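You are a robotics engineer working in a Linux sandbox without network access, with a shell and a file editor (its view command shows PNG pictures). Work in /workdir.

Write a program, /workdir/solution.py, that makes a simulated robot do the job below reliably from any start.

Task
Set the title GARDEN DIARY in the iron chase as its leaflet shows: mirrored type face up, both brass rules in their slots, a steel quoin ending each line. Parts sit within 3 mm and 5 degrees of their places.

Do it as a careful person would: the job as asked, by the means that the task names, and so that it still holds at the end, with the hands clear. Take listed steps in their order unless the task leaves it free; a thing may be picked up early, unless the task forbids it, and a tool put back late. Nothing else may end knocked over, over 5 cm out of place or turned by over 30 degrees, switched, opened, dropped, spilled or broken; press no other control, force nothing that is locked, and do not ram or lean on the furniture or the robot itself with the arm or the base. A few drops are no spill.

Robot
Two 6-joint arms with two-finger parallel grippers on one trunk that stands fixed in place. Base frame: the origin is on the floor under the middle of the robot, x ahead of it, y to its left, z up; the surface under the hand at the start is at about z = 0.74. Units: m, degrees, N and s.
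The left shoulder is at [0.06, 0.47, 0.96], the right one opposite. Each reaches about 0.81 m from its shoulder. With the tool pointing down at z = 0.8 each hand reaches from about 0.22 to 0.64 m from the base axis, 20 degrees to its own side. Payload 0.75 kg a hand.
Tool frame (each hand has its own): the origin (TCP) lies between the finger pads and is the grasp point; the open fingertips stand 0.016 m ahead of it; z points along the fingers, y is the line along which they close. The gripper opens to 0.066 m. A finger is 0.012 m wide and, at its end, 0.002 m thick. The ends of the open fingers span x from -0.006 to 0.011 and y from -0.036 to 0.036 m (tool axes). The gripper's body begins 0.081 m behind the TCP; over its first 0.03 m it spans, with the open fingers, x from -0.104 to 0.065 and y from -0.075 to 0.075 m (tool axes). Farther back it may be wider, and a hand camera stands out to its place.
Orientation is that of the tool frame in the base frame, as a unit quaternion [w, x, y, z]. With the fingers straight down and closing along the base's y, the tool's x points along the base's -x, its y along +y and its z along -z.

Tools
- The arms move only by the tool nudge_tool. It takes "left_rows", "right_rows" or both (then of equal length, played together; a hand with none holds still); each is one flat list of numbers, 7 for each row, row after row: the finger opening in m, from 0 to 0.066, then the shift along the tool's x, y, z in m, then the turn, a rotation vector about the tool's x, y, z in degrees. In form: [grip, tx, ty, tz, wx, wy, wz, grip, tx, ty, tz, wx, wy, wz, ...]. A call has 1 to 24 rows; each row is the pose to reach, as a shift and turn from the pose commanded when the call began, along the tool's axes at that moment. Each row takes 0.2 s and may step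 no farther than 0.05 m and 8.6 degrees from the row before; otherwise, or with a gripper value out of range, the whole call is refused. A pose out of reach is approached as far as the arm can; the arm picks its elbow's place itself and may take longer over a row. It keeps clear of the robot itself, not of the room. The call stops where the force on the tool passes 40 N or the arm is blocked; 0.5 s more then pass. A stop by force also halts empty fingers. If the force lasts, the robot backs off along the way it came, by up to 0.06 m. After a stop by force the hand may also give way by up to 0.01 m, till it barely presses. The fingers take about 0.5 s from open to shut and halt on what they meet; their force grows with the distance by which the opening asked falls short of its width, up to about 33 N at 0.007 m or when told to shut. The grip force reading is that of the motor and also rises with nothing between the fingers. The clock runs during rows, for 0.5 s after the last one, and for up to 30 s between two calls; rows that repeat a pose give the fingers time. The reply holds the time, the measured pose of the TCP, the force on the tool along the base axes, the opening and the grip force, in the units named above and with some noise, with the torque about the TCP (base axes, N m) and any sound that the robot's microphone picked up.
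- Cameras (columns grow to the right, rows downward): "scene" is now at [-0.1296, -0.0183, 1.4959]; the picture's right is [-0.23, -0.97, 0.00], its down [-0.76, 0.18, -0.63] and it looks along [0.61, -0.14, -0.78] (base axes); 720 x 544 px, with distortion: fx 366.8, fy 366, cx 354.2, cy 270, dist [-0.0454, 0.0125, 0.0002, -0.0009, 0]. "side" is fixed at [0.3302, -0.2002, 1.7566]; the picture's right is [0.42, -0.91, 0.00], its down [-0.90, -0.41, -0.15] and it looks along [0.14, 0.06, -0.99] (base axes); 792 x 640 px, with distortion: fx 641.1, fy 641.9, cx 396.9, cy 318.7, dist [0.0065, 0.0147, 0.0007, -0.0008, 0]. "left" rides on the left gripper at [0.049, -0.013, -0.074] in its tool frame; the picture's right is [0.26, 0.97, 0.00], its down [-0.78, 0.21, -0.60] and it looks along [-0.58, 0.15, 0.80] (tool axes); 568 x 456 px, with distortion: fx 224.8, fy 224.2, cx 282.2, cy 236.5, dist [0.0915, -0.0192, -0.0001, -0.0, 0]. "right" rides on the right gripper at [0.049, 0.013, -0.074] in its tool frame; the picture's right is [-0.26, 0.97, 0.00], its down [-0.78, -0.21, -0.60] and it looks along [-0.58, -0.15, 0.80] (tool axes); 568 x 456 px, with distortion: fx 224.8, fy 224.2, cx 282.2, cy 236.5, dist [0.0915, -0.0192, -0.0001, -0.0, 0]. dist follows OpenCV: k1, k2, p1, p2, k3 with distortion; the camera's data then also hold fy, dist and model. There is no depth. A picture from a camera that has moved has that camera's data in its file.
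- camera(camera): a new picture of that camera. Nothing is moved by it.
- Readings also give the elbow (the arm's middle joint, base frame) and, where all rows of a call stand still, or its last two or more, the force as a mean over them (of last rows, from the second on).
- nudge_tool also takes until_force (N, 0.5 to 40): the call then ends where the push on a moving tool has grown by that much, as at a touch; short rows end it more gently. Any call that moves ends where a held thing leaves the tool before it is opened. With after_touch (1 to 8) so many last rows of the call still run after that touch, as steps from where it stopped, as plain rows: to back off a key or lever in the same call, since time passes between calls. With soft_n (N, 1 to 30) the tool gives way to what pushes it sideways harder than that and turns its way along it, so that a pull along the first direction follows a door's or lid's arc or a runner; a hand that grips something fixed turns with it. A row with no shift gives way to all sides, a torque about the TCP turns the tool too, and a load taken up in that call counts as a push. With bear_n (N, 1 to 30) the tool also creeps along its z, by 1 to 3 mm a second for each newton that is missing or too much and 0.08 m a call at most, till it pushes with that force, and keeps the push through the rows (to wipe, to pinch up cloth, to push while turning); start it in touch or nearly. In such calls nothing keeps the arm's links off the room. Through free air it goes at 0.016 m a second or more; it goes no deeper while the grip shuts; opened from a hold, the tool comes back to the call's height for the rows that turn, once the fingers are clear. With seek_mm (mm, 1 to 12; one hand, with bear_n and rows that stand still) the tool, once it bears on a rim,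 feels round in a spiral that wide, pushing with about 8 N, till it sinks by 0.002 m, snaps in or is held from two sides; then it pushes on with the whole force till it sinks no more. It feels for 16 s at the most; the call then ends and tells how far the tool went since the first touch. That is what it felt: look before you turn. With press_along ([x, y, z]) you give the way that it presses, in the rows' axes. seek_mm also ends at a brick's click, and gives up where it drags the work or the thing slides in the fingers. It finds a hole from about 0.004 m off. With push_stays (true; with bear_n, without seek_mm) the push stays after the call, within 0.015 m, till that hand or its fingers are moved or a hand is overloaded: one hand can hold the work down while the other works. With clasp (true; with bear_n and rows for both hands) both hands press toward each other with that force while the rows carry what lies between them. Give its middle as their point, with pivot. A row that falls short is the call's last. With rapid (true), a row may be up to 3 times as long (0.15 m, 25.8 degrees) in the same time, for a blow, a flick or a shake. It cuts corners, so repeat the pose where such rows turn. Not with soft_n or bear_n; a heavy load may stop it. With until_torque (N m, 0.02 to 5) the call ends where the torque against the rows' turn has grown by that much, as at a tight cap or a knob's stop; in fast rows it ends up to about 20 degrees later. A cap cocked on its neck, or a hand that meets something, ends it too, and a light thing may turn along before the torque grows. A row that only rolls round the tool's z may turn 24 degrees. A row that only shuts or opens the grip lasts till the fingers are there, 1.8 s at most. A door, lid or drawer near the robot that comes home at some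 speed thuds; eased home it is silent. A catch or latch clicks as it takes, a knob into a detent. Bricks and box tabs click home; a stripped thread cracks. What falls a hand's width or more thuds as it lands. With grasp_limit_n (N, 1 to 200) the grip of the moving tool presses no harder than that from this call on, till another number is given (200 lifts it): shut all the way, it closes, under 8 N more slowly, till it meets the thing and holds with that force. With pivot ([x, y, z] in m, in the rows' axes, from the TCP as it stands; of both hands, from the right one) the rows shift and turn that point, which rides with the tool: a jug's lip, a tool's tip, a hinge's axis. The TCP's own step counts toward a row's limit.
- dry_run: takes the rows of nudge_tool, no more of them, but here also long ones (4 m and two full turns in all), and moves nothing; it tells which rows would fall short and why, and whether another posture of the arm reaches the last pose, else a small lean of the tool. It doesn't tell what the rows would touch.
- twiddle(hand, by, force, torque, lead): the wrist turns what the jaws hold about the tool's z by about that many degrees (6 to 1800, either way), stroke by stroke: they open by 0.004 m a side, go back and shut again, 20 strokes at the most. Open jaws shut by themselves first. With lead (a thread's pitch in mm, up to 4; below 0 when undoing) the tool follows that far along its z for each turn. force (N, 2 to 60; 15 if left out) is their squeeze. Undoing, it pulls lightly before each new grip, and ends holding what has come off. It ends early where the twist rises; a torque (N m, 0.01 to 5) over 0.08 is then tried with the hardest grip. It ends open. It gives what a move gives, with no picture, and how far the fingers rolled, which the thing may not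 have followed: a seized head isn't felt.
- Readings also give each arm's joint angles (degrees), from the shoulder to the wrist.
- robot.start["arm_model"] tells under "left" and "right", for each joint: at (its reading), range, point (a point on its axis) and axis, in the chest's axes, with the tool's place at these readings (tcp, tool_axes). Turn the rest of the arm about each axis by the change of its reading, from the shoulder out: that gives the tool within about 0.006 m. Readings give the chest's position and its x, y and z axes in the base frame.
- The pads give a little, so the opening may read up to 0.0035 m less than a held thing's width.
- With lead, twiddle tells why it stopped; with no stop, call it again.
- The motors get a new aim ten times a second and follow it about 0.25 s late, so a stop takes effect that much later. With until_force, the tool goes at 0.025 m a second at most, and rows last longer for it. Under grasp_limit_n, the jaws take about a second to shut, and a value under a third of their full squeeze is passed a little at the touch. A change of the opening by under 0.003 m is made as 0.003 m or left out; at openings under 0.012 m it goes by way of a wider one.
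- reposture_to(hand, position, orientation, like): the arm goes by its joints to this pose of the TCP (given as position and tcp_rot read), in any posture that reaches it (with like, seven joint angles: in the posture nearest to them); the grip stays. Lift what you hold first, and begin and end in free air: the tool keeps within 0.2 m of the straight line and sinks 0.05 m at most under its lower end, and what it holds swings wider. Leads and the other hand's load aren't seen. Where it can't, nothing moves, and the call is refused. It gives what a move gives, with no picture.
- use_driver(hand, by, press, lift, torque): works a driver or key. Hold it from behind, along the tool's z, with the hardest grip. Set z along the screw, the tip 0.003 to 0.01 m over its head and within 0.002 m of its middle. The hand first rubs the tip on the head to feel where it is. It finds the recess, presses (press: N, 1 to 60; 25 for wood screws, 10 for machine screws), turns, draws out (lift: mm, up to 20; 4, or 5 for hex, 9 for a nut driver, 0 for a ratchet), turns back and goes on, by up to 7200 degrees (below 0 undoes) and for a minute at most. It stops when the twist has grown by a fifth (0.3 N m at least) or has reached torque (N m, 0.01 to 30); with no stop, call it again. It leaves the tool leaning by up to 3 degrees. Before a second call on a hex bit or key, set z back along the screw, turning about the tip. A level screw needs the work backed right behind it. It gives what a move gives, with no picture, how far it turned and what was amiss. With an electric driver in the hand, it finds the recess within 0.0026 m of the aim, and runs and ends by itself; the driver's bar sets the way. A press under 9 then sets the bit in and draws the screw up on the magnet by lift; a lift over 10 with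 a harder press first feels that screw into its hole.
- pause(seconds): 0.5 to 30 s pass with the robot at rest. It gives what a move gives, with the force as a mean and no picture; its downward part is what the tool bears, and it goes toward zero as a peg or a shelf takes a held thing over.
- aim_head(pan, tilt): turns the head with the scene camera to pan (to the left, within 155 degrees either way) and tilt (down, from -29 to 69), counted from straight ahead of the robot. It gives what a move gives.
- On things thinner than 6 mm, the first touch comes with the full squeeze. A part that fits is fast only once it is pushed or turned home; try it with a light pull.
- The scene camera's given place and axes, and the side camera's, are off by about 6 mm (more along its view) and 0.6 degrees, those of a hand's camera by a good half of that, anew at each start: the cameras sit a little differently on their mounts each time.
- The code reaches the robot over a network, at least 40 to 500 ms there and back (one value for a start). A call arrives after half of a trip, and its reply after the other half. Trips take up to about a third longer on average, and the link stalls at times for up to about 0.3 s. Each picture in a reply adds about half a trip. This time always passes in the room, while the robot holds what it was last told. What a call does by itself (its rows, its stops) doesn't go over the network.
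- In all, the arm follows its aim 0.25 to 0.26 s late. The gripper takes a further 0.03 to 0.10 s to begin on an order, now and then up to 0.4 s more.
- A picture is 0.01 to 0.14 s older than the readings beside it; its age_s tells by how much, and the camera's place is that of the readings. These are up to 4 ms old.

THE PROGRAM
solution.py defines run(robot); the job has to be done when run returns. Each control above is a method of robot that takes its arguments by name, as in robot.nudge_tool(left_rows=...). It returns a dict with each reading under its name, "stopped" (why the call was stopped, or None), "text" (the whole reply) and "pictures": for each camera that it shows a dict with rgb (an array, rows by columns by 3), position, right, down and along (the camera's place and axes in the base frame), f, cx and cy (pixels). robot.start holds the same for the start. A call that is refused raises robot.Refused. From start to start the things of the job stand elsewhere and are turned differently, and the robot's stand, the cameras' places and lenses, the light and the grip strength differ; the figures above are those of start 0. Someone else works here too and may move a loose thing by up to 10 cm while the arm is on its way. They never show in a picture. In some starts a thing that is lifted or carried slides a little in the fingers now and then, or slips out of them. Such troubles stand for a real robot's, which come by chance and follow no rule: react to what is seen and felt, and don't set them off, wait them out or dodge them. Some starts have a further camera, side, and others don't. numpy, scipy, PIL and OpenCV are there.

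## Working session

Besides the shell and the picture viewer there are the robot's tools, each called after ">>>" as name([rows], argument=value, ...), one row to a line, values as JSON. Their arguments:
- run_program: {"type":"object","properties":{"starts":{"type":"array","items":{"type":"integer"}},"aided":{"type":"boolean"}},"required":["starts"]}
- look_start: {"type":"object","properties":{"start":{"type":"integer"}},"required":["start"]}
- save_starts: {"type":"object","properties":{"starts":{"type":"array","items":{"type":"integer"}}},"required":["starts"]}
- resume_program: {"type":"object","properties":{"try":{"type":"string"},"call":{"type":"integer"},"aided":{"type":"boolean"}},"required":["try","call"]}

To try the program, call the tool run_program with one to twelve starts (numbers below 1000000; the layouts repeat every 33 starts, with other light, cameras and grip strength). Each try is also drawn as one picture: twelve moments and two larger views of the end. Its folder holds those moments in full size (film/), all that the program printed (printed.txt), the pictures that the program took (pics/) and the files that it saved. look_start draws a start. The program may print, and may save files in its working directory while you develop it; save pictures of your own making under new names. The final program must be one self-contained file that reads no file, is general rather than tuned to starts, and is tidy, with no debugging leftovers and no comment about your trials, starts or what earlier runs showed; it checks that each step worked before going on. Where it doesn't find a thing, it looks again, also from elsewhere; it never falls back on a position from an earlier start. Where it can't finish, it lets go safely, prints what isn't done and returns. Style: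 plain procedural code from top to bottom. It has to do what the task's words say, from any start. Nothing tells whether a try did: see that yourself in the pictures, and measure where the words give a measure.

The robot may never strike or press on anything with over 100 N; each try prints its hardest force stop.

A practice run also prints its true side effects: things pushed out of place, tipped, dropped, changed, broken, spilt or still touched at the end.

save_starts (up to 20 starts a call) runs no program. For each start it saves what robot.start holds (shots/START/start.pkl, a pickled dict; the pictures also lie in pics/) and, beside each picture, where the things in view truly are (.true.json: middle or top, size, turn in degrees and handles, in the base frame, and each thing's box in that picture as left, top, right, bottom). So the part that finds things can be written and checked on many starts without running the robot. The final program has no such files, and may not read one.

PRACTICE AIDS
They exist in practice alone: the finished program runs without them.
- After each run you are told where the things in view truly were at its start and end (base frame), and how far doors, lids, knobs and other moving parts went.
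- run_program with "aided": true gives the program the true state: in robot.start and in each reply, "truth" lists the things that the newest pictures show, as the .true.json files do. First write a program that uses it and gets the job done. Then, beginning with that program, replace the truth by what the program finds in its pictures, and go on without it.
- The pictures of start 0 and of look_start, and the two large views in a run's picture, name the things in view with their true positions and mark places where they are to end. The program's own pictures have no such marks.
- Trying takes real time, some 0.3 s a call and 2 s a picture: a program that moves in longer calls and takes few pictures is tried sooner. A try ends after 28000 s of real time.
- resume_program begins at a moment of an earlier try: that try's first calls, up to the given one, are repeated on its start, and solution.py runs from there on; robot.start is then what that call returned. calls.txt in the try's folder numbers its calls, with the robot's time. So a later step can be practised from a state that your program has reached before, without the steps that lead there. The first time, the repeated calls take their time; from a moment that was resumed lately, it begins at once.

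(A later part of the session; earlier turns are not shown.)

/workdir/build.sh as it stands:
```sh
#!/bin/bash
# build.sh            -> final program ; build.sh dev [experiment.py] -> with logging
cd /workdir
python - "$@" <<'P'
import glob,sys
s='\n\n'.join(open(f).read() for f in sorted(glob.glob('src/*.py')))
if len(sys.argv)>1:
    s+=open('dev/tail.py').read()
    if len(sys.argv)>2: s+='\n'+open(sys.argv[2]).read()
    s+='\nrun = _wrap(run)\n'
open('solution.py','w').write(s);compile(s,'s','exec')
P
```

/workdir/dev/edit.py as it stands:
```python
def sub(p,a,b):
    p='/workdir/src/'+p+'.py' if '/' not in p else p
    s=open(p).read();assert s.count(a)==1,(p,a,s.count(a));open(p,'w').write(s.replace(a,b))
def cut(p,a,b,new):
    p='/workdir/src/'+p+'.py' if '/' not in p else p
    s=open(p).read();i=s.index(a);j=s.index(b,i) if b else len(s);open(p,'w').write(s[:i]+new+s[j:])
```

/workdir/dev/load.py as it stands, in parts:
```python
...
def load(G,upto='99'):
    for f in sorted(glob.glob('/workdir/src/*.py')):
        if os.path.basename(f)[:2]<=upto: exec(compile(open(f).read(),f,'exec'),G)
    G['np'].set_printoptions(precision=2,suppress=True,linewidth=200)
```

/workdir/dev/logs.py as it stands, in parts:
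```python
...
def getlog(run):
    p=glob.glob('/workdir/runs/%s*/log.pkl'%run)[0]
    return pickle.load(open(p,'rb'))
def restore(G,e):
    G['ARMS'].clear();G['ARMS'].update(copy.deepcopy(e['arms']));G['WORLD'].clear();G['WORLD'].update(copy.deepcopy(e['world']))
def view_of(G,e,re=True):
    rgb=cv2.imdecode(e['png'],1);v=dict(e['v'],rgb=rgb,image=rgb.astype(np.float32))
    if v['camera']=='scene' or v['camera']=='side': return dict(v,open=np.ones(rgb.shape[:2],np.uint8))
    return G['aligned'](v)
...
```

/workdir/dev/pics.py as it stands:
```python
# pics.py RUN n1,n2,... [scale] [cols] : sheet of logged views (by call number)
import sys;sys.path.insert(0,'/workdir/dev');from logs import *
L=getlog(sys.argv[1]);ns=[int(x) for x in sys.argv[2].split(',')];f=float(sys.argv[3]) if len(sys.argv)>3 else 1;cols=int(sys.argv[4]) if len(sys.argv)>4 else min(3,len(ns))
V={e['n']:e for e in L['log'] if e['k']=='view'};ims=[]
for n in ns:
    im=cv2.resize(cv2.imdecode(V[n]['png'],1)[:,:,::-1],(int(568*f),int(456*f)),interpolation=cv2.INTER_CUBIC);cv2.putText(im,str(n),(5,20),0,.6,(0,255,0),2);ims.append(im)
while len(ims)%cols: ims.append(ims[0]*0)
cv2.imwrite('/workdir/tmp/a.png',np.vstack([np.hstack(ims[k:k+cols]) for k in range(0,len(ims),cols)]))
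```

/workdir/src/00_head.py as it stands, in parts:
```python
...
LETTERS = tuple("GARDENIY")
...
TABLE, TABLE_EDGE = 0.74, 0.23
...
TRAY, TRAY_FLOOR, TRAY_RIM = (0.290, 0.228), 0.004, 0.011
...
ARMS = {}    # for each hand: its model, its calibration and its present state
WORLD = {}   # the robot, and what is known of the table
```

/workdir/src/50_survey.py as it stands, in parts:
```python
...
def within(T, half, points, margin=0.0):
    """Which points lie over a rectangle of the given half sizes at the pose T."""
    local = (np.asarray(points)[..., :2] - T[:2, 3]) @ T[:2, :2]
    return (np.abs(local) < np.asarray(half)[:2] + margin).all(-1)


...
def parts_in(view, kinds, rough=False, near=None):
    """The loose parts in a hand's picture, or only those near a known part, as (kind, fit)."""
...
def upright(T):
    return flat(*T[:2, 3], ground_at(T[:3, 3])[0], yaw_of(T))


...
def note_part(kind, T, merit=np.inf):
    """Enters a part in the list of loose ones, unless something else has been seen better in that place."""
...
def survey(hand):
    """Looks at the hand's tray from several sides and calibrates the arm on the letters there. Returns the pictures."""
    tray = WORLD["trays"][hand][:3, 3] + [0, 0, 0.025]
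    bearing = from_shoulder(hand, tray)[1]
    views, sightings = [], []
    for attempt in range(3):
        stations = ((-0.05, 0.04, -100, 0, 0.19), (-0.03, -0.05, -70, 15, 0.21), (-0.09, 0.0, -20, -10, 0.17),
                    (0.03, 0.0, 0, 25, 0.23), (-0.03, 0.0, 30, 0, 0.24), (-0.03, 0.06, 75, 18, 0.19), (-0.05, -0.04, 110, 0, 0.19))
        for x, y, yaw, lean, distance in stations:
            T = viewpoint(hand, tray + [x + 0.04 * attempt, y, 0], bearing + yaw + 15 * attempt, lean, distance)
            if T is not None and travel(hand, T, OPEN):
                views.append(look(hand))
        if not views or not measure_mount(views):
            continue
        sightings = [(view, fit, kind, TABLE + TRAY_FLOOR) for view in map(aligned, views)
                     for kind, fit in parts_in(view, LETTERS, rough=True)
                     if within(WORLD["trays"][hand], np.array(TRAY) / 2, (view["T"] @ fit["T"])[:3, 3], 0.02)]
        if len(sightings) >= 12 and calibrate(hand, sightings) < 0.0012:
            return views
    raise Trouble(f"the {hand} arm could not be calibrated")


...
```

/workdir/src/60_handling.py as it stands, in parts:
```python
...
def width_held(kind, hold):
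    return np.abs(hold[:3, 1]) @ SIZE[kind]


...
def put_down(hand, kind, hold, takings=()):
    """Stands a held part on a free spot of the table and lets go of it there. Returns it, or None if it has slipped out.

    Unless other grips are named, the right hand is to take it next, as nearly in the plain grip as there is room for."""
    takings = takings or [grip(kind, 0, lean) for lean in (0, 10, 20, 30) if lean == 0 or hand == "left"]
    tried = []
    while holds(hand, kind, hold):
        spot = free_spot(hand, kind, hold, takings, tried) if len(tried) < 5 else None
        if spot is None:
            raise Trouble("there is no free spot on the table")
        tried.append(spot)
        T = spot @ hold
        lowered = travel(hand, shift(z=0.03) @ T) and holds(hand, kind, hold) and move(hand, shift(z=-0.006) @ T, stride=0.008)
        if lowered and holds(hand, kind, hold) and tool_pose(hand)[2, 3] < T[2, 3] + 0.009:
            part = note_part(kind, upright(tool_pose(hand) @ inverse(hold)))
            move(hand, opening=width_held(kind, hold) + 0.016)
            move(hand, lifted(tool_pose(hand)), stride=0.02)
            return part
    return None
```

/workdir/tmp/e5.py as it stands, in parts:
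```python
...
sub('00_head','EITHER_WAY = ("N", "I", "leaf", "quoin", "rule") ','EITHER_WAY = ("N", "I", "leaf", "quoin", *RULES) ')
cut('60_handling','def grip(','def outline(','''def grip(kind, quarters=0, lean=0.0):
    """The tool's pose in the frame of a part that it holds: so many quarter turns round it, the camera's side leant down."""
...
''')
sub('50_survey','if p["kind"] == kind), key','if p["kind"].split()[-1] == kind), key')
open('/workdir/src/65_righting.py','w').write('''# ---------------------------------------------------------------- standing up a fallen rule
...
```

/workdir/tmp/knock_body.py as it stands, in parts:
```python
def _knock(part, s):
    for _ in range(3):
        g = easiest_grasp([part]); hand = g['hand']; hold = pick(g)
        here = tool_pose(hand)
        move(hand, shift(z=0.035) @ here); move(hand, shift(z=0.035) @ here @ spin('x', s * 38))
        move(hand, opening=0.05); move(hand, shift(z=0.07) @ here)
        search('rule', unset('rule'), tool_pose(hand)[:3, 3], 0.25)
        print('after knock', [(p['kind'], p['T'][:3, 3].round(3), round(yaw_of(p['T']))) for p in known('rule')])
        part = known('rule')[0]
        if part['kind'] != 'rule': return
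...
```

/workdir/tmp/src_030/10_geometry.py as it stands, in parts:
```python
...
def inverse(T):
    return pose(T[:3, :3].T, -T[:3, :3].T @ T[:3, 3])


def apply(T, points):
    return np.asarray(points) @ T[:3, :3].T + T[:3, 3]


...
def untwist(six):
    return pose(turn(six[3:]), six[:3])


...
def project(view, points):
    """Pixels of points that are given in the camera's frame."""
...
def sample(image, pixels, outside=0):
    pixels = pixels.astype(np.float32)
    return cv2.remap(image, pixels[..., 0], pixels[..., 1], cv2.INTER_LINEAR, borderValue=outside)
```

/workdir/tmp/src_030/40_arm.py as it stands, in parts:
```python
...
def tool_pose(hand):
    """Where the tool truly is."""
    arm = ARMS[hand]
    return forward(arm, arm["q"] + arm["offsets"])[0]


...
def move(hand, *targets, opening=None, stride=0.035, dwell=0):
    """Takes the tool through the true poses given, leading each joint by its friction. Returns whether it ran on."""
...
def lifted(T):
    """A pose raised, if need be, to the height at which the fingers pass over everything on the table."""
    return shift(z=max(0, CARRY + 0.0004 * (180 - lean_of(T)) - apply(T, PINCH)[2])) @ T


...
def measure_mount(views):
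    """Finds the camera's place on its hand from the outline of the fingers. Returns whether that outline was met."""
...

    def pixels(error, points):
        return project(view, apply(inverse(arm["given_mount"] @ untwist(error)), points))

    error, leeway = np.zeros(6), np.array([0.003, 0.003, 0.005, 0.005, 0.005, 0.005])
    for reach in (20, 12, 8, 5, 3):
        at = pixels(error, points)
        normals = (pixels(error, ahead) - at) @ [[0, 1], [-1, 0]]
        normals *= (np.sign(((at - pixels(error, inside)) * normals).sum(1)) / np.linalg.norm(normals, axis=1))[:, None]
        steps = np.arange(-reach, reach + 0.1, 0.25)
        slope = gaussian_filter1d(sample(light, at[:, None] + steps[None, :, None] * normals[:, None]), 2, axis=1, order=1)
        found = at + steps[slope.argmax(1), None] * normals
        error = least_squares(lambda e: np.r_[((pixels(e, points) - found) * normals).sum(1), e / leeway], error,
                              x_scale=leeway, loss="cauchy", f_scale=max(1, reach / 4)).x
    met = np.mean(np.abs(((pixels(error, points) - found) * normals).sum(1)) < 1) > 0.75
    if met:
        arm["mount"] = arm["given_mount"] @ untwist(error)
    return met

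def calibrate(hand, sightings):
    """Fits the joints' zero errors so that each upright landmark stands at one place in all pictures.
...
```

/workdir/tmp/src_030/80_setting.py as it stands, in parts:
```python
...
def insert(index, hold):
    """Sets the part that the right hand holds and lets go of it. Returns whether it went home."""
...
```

View /workdir/tmp/a.png

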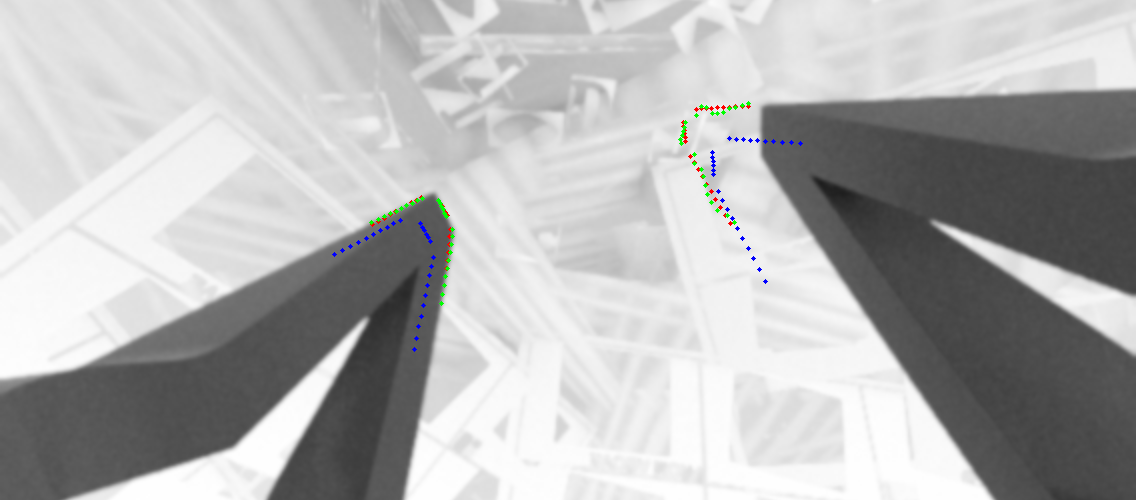

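```bash
cd /workdir && export OPENBLAS_NUM_THREADS=1 && python - <<'P'
import sys;sys.path.insert(0,'dev')
from edit import *
cut('40_arm','''    def pixels(error, points):''','''        steps = np.arange(-reach''','''    def pixels(error, points):
        return project(view, apply(inverse(arm["given_mount"] @ untwist(error)), points))

    def outward(error):
        at = pixels(error, points)
        normals = (pixels(error, ahead) - at) @ [[0, 1], [-1, 0]]
        return at, normals * (np.sign(((at - pixels(error, inside)) * normals).sum(1)) / np.linalg.norm(normals, axis=1))[:, None]

    def contrast(error):
        at, normals = outward(error)
        return np.diff(sample(light, at[:, None] + np.array([-4, 4])[:, None] * normals[:, None])).sum()

    error = max((np.r_[offset, 0, 0, 0] for offset in itertools.product(np.arange(-0.016, 0.017, 0.002), repeat=3)), key=contrast)
    leeway = np.array([0.003, 0.003, 0.005, 0.005, 0.005, 0.005])
    for reach in (12, 8, 5, 3):
        at, normals = outward(error)
''')
P
sed -n '/^def measure_mount/,/^def calibrate/p' src/40_arm.py; time python tmp/mm.py 024 030 033 034 | awk '{print $1,$2,$3,$4,$5,$6,$7,$8}' | awk 'NR%6==0 || /255/ || /False/'
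```

```text
def measure_mount(views):
    """Finds the camera's place on its hand from the outline of the fingers. Returns whether that outline was met."""
    arm, view = ARMS[views[0]["camera"]], views[0]
    light = np.log(cv2.GaussianBlur(np.max([v["image"].max(2) for v in views], 0), (0, 0), 0.7) + 40)
    points, ahead, inside = [], [], []
    for side in (-1, 1):
        corners = finger_points(FINGER_END, side, view["gap"])
        for a, b, shares in ((0, 1, np.linspace(0.05, 0.92, 10)), (1, 2, np.linspace(0.25, 0.75, 6)), (4, 3, np.linspace(0.3, 0.92, 10))):
            points += [corners[a] + share * (corners[b] - corners[a]) for share in shares]
            ahead += [corners[a] + (share + 0.01) * (corners[b] - corners[a]) for share in shares]
            inside += [corners.mean(0)] * len(shares)

    def pixels(error, points):
        return project(view, apply(inverse(arm["given_mount"] @ untwist(error)), points))

    def outward(error):
        at = pixels(error, points)
        normals = (pixels(error, ahead) - at) @ [[0, 1], [-1, 0]]
        return at, normals * (np.sign(((at - pixels(error, inside)) * normals).sum(1)) / np.linalg.norm(normals, axis=1))[:, None]

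    def contrast(error):
        at, normals = outward(error)
        return np.diff(sample(light, at[:, None] + np.array([-4, 4])[:, None] * normals[:, None])).sum()

    error = max((np.r_[offset, 0, 0, 0] for offset in itertools.product(np.arange(-0.016, 0.017, 0.002), repeat=3)), key=contrast)
    leeway = np.array([0.003, 0.003, 0.005, 0.005, 0.005, 0.005])
    for reach in (12, 8, 5, 3):
        at, normals = outward(error)
        steps = np.arange(-reach, reach + 0.1, 0.25)
        slope = gaussian_filter1d(sample(light, at[:, None] + steps[None, :, None] * normals[:, None]), 2, axis=1, order=1)
        found = at + steps[slope.argmax(1), None] * normals
        error = least_squares(lambda e: np.r_[((pixels(e, points) - found) * normals).sum(1), e / leeway], error,
                              x_scale=leeway, loss="cauchy", f_scale=max(1, reach / 4)).x
    met = np.mean(np.abs(((pixels(error, points) - found) * normals).sum(1)) < 1) > 0.75
    if met:
        arm["mount"] = arm["given_mount"] @ untwist(error)
    return met


def calibrate(hand, sightings):
024_start168 left True 1.00 [ 3.25 -0.15 -0.5
024_start177 left True 1.00 [ 2.11 -1.09 -0.38
024_start190 right True 1.00 [ 0.74 -4.11 5.42
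030_start200 right True 1.00 [-2.76 1.26 -0.05 0.01
030_start205 right True 1.00 [ 1.7 -1.47 4.19
030_start208 right True 1.00 [-1.72 -1.09 5.12 0.07
030_start220 right True 1.00 [ 4.41 0.4 -7.78
033_start245 right True 1.00 [ 0.38 1.5 -3.78
034_start250 right True 1.00 [-0.49 0.68 8.42 -0.01
034_start255 right True 1.00 [-6.39 3.5 7.85 0.02
034_start255 left True 1.00 [-1.2 -1.71 -1.57 -0.
real	0m50.616s
user	0m50.196s
sys	0m0.390s
```

```bash
cd /workdir && export OPENBLAS_NUM_THREADS=1; python dev/tr.py 034_start254 299 319 m | cut -c1-170; python dev/tr.py 034_start254 635 652 m | cut -c1-170; python dev/tr.py 034_start257 523 540 m | cut -c1-170
```

```text
299 VIEW right
299 < search None
299 > fetch I
299 > search I 1
299 < search None
299 > pick right fallen I(242.1,-394.2,740.0|-87.8 ln0.0) ln10
300   mv r 5 [ 242 -394  780] err [-1.1 -1.2  3.1] [-0.1 -0.   0.7] gap 38.9
301 VIEW right
302   mv r 1 [ 244 -395  769] err [ 1.1 -1.5 -0.1] [-0.1 -0.  -0.2] gap 38.9
303   mv r 7 [ 244 -395  745] err [ 0.   0.6 -2.2] [-0.1  0.3 -0. ] gap 38.9
304   mv r 7 [ 244 -395  745] err [-0.3 -1.1  1.1] [ 0.1  0.2 -0.1] gap 38.9
304 < settle True
305   mv r 0 [ 244 -396  746] err [0. 0. 0.] [0. 0. 0.] gap 22.3
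305 < pick (0.0,6.4,21.3|90.0 ln169.8)
305 > put_down right fallen I
306   mv r 5 [ 365 -420  777] err [ 1.5 -0.1 -1.6] [-0.2 -0.4 -0.2] gap 22.3
307   mv r 1 [ 365 -420  741] err [-0.4  0.1  5.9] [-0.3 -0.2 -0. ] gap 22.3
308   mv r 0 [ 364 -420  744] err [0. 0. 0.] [0. 0. 0.] gap 35.4
309   mv r 1 [ 364 -420  812] err [-2.2 -0.8 -0.6] [-0.1  0.2  0.2] gap 36.1
309 < put_down fallen I(364.7,-419.9,740.0|-0.0 ln0.0)
309 > search I 1
309 < search None
309 > search I 1
309 < search None
309 > pick right fallen I(364.7,-419.9,740.0|-0.0 ln0.0) ln0 plain
310   mv r 5 [ 365 -420  781] err [-0.2 -0.1  2.8] [ 0.1 -0.  -0.2] gap 50.1
311 VIEW right
312   mv r 1 [ 364 -420  769] err [-0.  -0.9 -0.1] [ 0.1  0.3 -0. ] gap 50.1
313   mv r 7 [ 364 -420  745] err [-0.4  0.7 -0.7] [ 0.  -0.   0.1] gap 50.1
313 < settle True
314   mv r 0 [ 364 -420  744] err [0. 0. 0.] [0. 0. 0.] gap 30.8
314 < pick (3.6,0.0,20.4|0.0 ln180.0)
314 > roll_over fallen I (3.6,0.0,20.4|0.0 ln180.0)
314 > put_down right fallen I
315   mv r 5 [ 350 -435  775] err [ 0.4 -0.2 -1.9] [ 0.2  0.1 -0.1] gap 30.8
316   mv r 1 [ 350 -435  739] err [ 1.6 -0.9  4.7] [-0.3 -0.3 -0.1] gap 30.8
317 STOP stopped in row 1 (right hand): the force on the tool passed its limit at 40 N (the readings are from after the stop); the commanded pose is now the measured one
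317   mv r 0 [ 350 -436  742] err [0. 0. 0.] [0. 0. 0.] gap 46.9
318   mv r 1 [ 350 -436  808] err [1.9 0.6 2.4] [ 0.1 -0.9 -0.3] gap 48.1
318 < put_down fallen I(351.6,-435.9,740.0|-60.1 ln0.0)
319   mv r 5 [ 352 -436  781] err [3.7 1.7 3.2] [ 0.3 -1.1 -0.7] gap 51.1
636   mv r 5 [ 571 -480  792] err [-2.1 -0.4  0.8] [ 0.3  0.1 -0.6] gap 50.4
637 VIEW right
638   mv r 5 [ 571 -480  827] err [-1.1 -0.8  0.2] [-0.1 -0.   0.4] gap 50.4
639 VIEW right
639 < pick None
639 > search quoin 1
639 < search None
639 > search quoin 1
639 < search None
639 > pick left quoin(506.1,61.5,744.0|-88.2 ln0.0) ln10
640   mv r 5 [ 356 -380  864] err [-0.3 -2.3 -1.2] [ 0.1 -0.3  0.3] gap 50.4
641   mv l 5 [506  62 792] err [-2.1 -2.8 -1.1] [ 0.   0.4 -0.1] gap 49.7
642 VIEW left
643   mv l 1 [505  62 783] err [-0.6 -0.2 -0.8] [-0.   0.2  0. ] gap 49.7
644   mv l 7 [505  62 759] err [-0.4  1.3 -2.3] [0.1 0.4 0. ] gap 49.7
645   mv l 7 [505  62 759] err [-1.5 -1.8  0.4] [ 0.2  0.2 -0.4] gap 49.7
646   mv l 7 [505  62 759] err [4.5 1.1 2.5] [-0.2 -0.2  0.3] gap 49.7
647   mv l 7 [505  62 759] err [-3.9  0.7 -4.3] [ 0.6  0.7 -0.3] gap 49.7
647 < settle False
647 < pick None
647 > search quoin 1
647 < search None
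647 > search quoin 1
647 < search None
647 > pick left quoin(505.0,61.5,745.4|-88.2 ln0.4) ln10
648   mv l 5 [505  62 794] err [ 1.7 -0.4 -0.7] [-0.3 -0.2 -0. ] gap 49.7
649 VIEW left
650   mv l 1 [505  62 782] err [ 1.6 -0.2  1.8] [-0.3 -0.5  0.2] gap 49.7
651   mv l 7 [505  62 758] err [0.1 0.6 0.6] [-0.1 -0.1  0.2] gap 49.7
651 < settle True
652   mv l 0 [506  62 759] err [0. 0. 0.] [0. 0. 0.] gap 31.3
652 < pick (0.6,0.0,29.9|0.0 ln169.9)
652 > put_down left quoin
524   mv r 5 [516  20 792] err [-0.2 -2.8 -1.8] [-0.4 -0.1 -0. ] gap 50.2
525 VIEW right
525 < pick None
525 > search quoin 1
525 < search None
525 > search quoin 1
525 < search None
525 > pick right quoin(514.6,17.7,739.5|-89.4 ln0.9) ln40
527   mv r 5 [515  17 788] err [-0.8 -0.9  0.4] [ 0.3 -0.1 -0.3] gap 40.3
528 VIEW right
529   mv r 1 [507  20 782] err [-0.3  1.3  1.3] [ 0.  -0.2  0. ] gap 40.3
530   mv r 7 [507  20 758] err [4.5 0.5 4.8] [ 0.6 -0.4 -0.1] gap 40.3
531   mv r 7 [507  20 758] err [0.9 2.1 2.9] [0.1 0.  0.1] gap 40.3
532   mv r 7 [507  20 758] err [0.7 1.2 1.5] [ 0.  -0.1 -0. ] gap 40.3
533   mv r 7 [507  20 758] err [-2.6 -1.5 -2.9] [-0.3  0.3  0.1] gap 40.3
533 < settle False
533 < pick None
533 > search quoin 1
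533 < search None
533 > search quoin 1
533 < search None
533 > pick right quoin(506.4,19.5,745.0|-89.8 ln1.0) ln40
535   mv r 5 [507  20 793] err [-1.1 -2.1 -4.4] [-0.6  0.3 -0.1] gap 50.2
536 VIEW right
536 < pick None
536 > search quoin 1
536 < search None
536 > search quoin 1
536 < search None
536 > pick right quoin(514.3,17.9,739.6|-89.3 ln1.0) ln40
538   mv r 5 [514  18 788] err [-0.9  0.5 -1.4] [ 0.1  0.2 -0.1] gap 40.3
539 VIEW right
540   mv r 1 [510  19 780] err [0.8 2.2 2.4] [ 0.3 -0.1 -0. ] gap 40.3
```

```bash
cd /workdir && export OPENBLAS_NUM_THREADS=1 && python dev/tr.py 034_start257 525 540 f | grep "x32\|VIEW" | cut -c1-80 | head -60; python dev/pics.py 034_start257 525,528,536 0.8 3
```

```text
525 VIEW right
    fit 22x32 0.13 9 [-0.  -1.4  0.   0.  -0.  -0.8]
    fit 16x32 0.00 0 [0. 0. 0. 0. 0. 0.]
    fit 19x32 0.12 8 [-0.  -1.4  0.   0.  -0.  -0.9]
    fit 20x32 0.12 8 [-0.  -1.4  0.   0.  -0.  -0.9]
    fit 21x32 0.13 9 [-0.  -1.4  0.   0.  -0.  -0.8]
    fit 24x32 0.12 9 [-0.  -1.4  0.   0.  -0.  -0.9]
    fit 22x32 1.00 72 [ 5.2 -0.2 -4.5  0.1 -0.9  0.6]
    fit 16x32 0.67 43 [ 8.7 -0.2 -4.7 -0.1 -0.   0.7]
    fit 19x32 0.69 47 [ 7.4 -0.2 -4.7 -0.1 -0.   0.6]
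    fit 20x32 0.75 52 [-5.2 -1.   3.5 -0.  -0.3  0.5]
    fit 21x32 0.76 54 [-1.8 -0.8  0.9 -0.1 -0.1  0.5]
    fit 24x32 1.00 73 [ 5.3 -0.3 -4.9 -0.1  0.8  0.4]
528 VIEW right
    fit 22x32 0.90 76 [-1.2 -0.7 -4.5  0.9  0.2 -0.2]
    fit 16x32 0.27 17 [ 0.4 -0.   0.   0.   0.  -0.3]
    fit 19x32 0.22 17 [-0.9 -0.  -0.   0.  -0.  -0.3]
    fit 20x32 0.51 40 [-2.  -1.8  1.3  0.   0.1 -0.2]
    fit 21x32 0.61 51 [-1.6 -2.3 -1.7  0.   0.3 -0.2]
    fit 24x32 0.37 34 [-0.4 -0.7 -0.1 -0.   0.3 -0. ]
    fit 22x32 0.82 63 [-0.9 -3.1 -4.8 -0.4  0.1  0.3]
    fit 16x32 0.74 61 [ 2.2  1.1 -1.3  0.1 -0.4  0.5]
    fit 19x32 0.81 70 [ 0.7  8.6  5.7 -0.1 -0.5  0.5]
    fit 20x32 1.00 74 [-0.2  4.2  1.   1.   0.2  0.2]
    fit 21x32 1.00 76 [-0.5  0.3 -1.8 -0.2  0.2  0.3]
    fit 24x32 0.66 49 [ 0.8  0.9 -1.4  0.1  0.2  0.2]
536 VIEW right
    fit 22x32 0.00 0 [0. 0. 0. 0. 0. 0.]
    fit 16x32 0.25 17 [ 4.5  0.6 -0.3  0.   0.   1. ]
    fit 19x32 0.00 0 [0. 0. 0. 0. 0. 0.]
    fit 20x32 0.00 0 [0. 0. 0. 0. 0. 0.]
    fit 21x32 0.00 0 [0. 0. 0. 0. 0. 0.]
    fit 24x32 0.00 0 [0. 0. 0. 0. 0. 0.]
    fit 22x32 1.00 71 [ 4.4 -1.9 -4.4  0.2 -1.   0.7]
    fit 16x32 0.67 43 [ 8.  -2.1 -4.7 -0.  -0.   0.3]
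    fit 19x32 0.69 47 [ 6.8 -2.1 -4.7 -0.  -0.   0.2]
    fit 20x32 0.70 48 [ 3.1 -2.1 -4.7  0.  -0.   0.5]
    fit 21x32 0.70 50 [ 3.7 -2.1 -4.7 -0.  -0.   0.4]
    fit 24x32 1.00 74 [ 4.7 -2.2 -4.9 -0.2  0.7  0.2]
539 VIEW right
    fit 22x32 0.84 75 [-0.5  0.9 -4.6  0.   0.2 -0.4]
    fit 16x32 0.27 17 [ 1.  -0.   0.   0.   0.  -0.3]
    fit 19x32 0.43 36 [-2.2  0.1  5.4 -0.   0.1 -0.2]
    fit 20x32 0.55 47 [-1.5 -0.5  1.3 -0.   0.3 -0.3]
    fit 21x32 0.62 55 [-1.   0.7 -1.7  0.   0.2 -0.4]
    fit 24x32 0.37 33 [ 0.2 -0.2  0.   0.   0.3 -0.3]
    fit 22x32 0.83 75 [-1.6 -3.4 -4.7 -0.1  0.   0.2]
    fit 16x32 0.74 60 [ 1.5  0.9 -1.   0.1 -0.2  0.3]
    fit 19x32 0.75 64 [ 0.2  0.9 -1.   0.1 -0.1  0.4]
    fit 20x32 0.98 85 [-0.5  4.1  1.2  1.  -0.3  0.3]
    fit 21x32 0.98 88 [-1.1 -0.  -1.6 -0.2  0.1  0.2]
    fit 24x32 0.64 48 [ 0.3  0.7 -1.1  0.   0.1  0.3]
```

View /workdir/tmp/a.png

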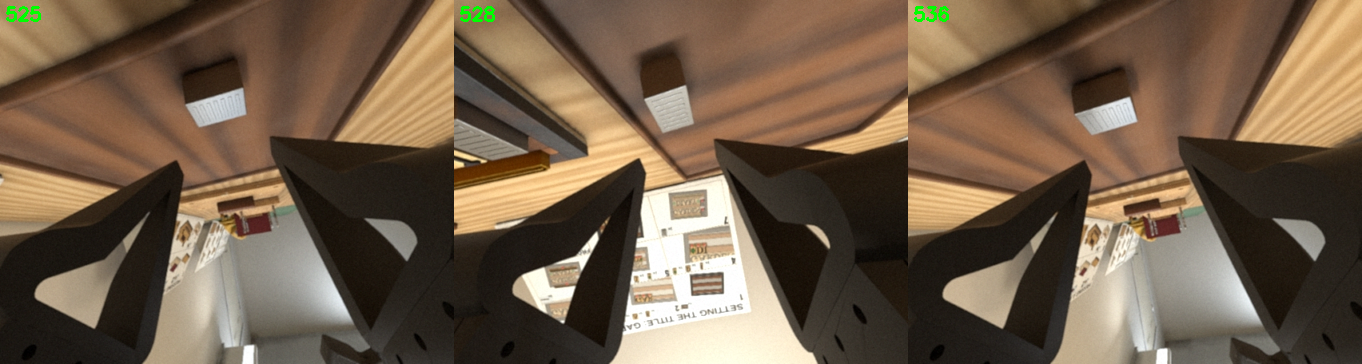

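```bash
cd /workdir && export OPENBLAS_NUM_THREADS=1 && python - <<'P'
import sys;sys.path.insert(0,'dev')
from edit import *
sub('60_handling','''            part = note_part(kind, upright(tool_pose(hand) @ inverse(hold)))
            move(hand, opening=width_held(kind, hold) + 0.016)
            move(hand, lifted(tool_pose(hand)), stride=0.02)
            return part
''','''            here = tool_pose(hand)
            move(hand, here, opening=width_held(kind, hold) + 0.016)
            move(hand, lifted(here), stride=0.02)
            return note_part(kind, upright(here @ inverse(hold)))
''')
P
cat > tmp/cal.py <<'P'
import sys;sys.path.insert(0,'/workdir/dev');from load import *;load(globals());from logs import *
L=getlog(sys.argv[1])['log'];hand=sys.argv[2]
V=[e for e in L if e['k']=='view' and e['v']['camera']==hand][:7]
restore(globals(),V[0]);views=[view_of(globals(),e) for e in V];print(measure_mount(views))
sightings = [(view, fit, kind, TABLE + TRAY_FLOOR) for view in map(aligned, views) for kind, fit in parts_in(view, LETTERS, rough=True) if within(WORLD["trays"][hand], np.array(TRAY) / 2, (view["T"] @ fit["T"])[:3, 3], 0.02)]
print(len(sightings),calibrate(hand,sightings),np.degrees(ARMS[hand]['offsets']))
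P
python tmp/cal.py 034_start255 right; python - <<'P'
import sys;sys.path.insert(0,'/workdir/dev');from load import *;load(globals());from logs import *
import os
for r in sorted(os.path.basename(x) for a in ('024','030','033','034') for x in glob.glob('/workdir/runs/%s*'%a)):
    L=getlog(r)['log']
    print(r[9:],[(len(e['a'][1]),round(e['r']*1000,2)) for e in L if e['k']=='out' and e['name']=='calibrate'],end='; ')
P
./build.sh dev
```

```text
True
20 0.0006896844274773621 [-0.   -0.55  0.28  0.91  0.39  4.24]
166 [(20, np.float64(0.72)), (21, np.float64(0.88))]; 167 [(12, np.float64(0.54)), (18, np.float64(0.87))]; 168 [(20, np.float64(0.5)), (20, np.float64(0.96))]; 169 [(22, np.float64(0.6)), (23, np.float64(0.87))]; 173 [(15, np.float64(0.64)), (21, np.float64(0.54))]; 177 [(21, np.float64(0.77)), (23, np.float64(1.2))]; 182 [(24, np.float64(0.7)), (19, np.float64(0.84))]; 185 []; 187 [(20, np.float64(0.64)), (21, np.float64(0.89))]; 190 [(23, np.float64(0.39)), (22, np.float64(0.97))]; 193 [(16, np.float64(0.64)), (24, np.float64(0.86))]; 197 [(19, np.float64(0.89)), (20, np.float64(1.4)), (37, np.float64(1.15))]; 200 [(23, np.float64(0.71)), (19, np.float64(0.67))]; 201 []; 203 [(24, np.float64(0.61)), (20, np.float64(0.91))]; 204 [(23, np.float64(0.63)), (22, np.float64(1.0))]; 205 [(23, np.float64(0.92)), (24, np.float64(1.34)), (46, np.float64(1.18))]; 206 [(24, np.float64(0.85)), (21, np.float64(0.95))]; 207 [(26, np.float64(0.84)), (20, np.float64(0.99))]; 208 [(24, np.float64(1.09)), (24, np.float64(1.06))]; 209 [(23, np.float64(0.68)), (23, np.float64(0.9))]; 218 [(22, np.float64(0.79)), (19, np.float64(1.3)), (38, np.float64(0.9))]; 220 [(25, np.float64(0.71)), (24, np.float64(0.91))]; 226 [(24, np.float64(0.55)), (20, np.float64(0.85))]; 244 [(24, np.float64(0.63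)), (24, np.float64(0.95))]; 245 [(25, np.float64(0.7)), (21, np.float64(1.21)), (39, np.float64(0.96))]; 246 [(23, np.float64(0.82)), (20, np.float64(1.03))]; 247 [(24, np.float64(0.75)), (22, np.float64(1.04))]; 250 [(22, np.float64(0.66)), (21, np.float64(0.85))]; 252 [(24, np.float64(0.89)), (21, np.float64(1.29)), (41, np.float64(1.04))]; 254 [(23, np.float64(0.48)), (22, np.float64(0.93))]; 255 [(25, np.float64(0.82))]; 257 [(26, np.float64(0.81)), (24, np.float64(1.14))]; 258 [(24, np.float64(0.79)), (21, np.float64(1.08))]; 
```

```bash
cd /workdir && python - <<'P'
import sys;sys.path.insert(0,'dev')
from edit import *
sub('50_survey','calibrate(hand, sightings) < 0.0012:','calibrate(hand, sightings) < 0.0012 + 0.0005 * attempt:')
P
./build.sh dev; rm -rf tmp/src_035; cp -r src tmp/src_035
```

```text
(no output)
```

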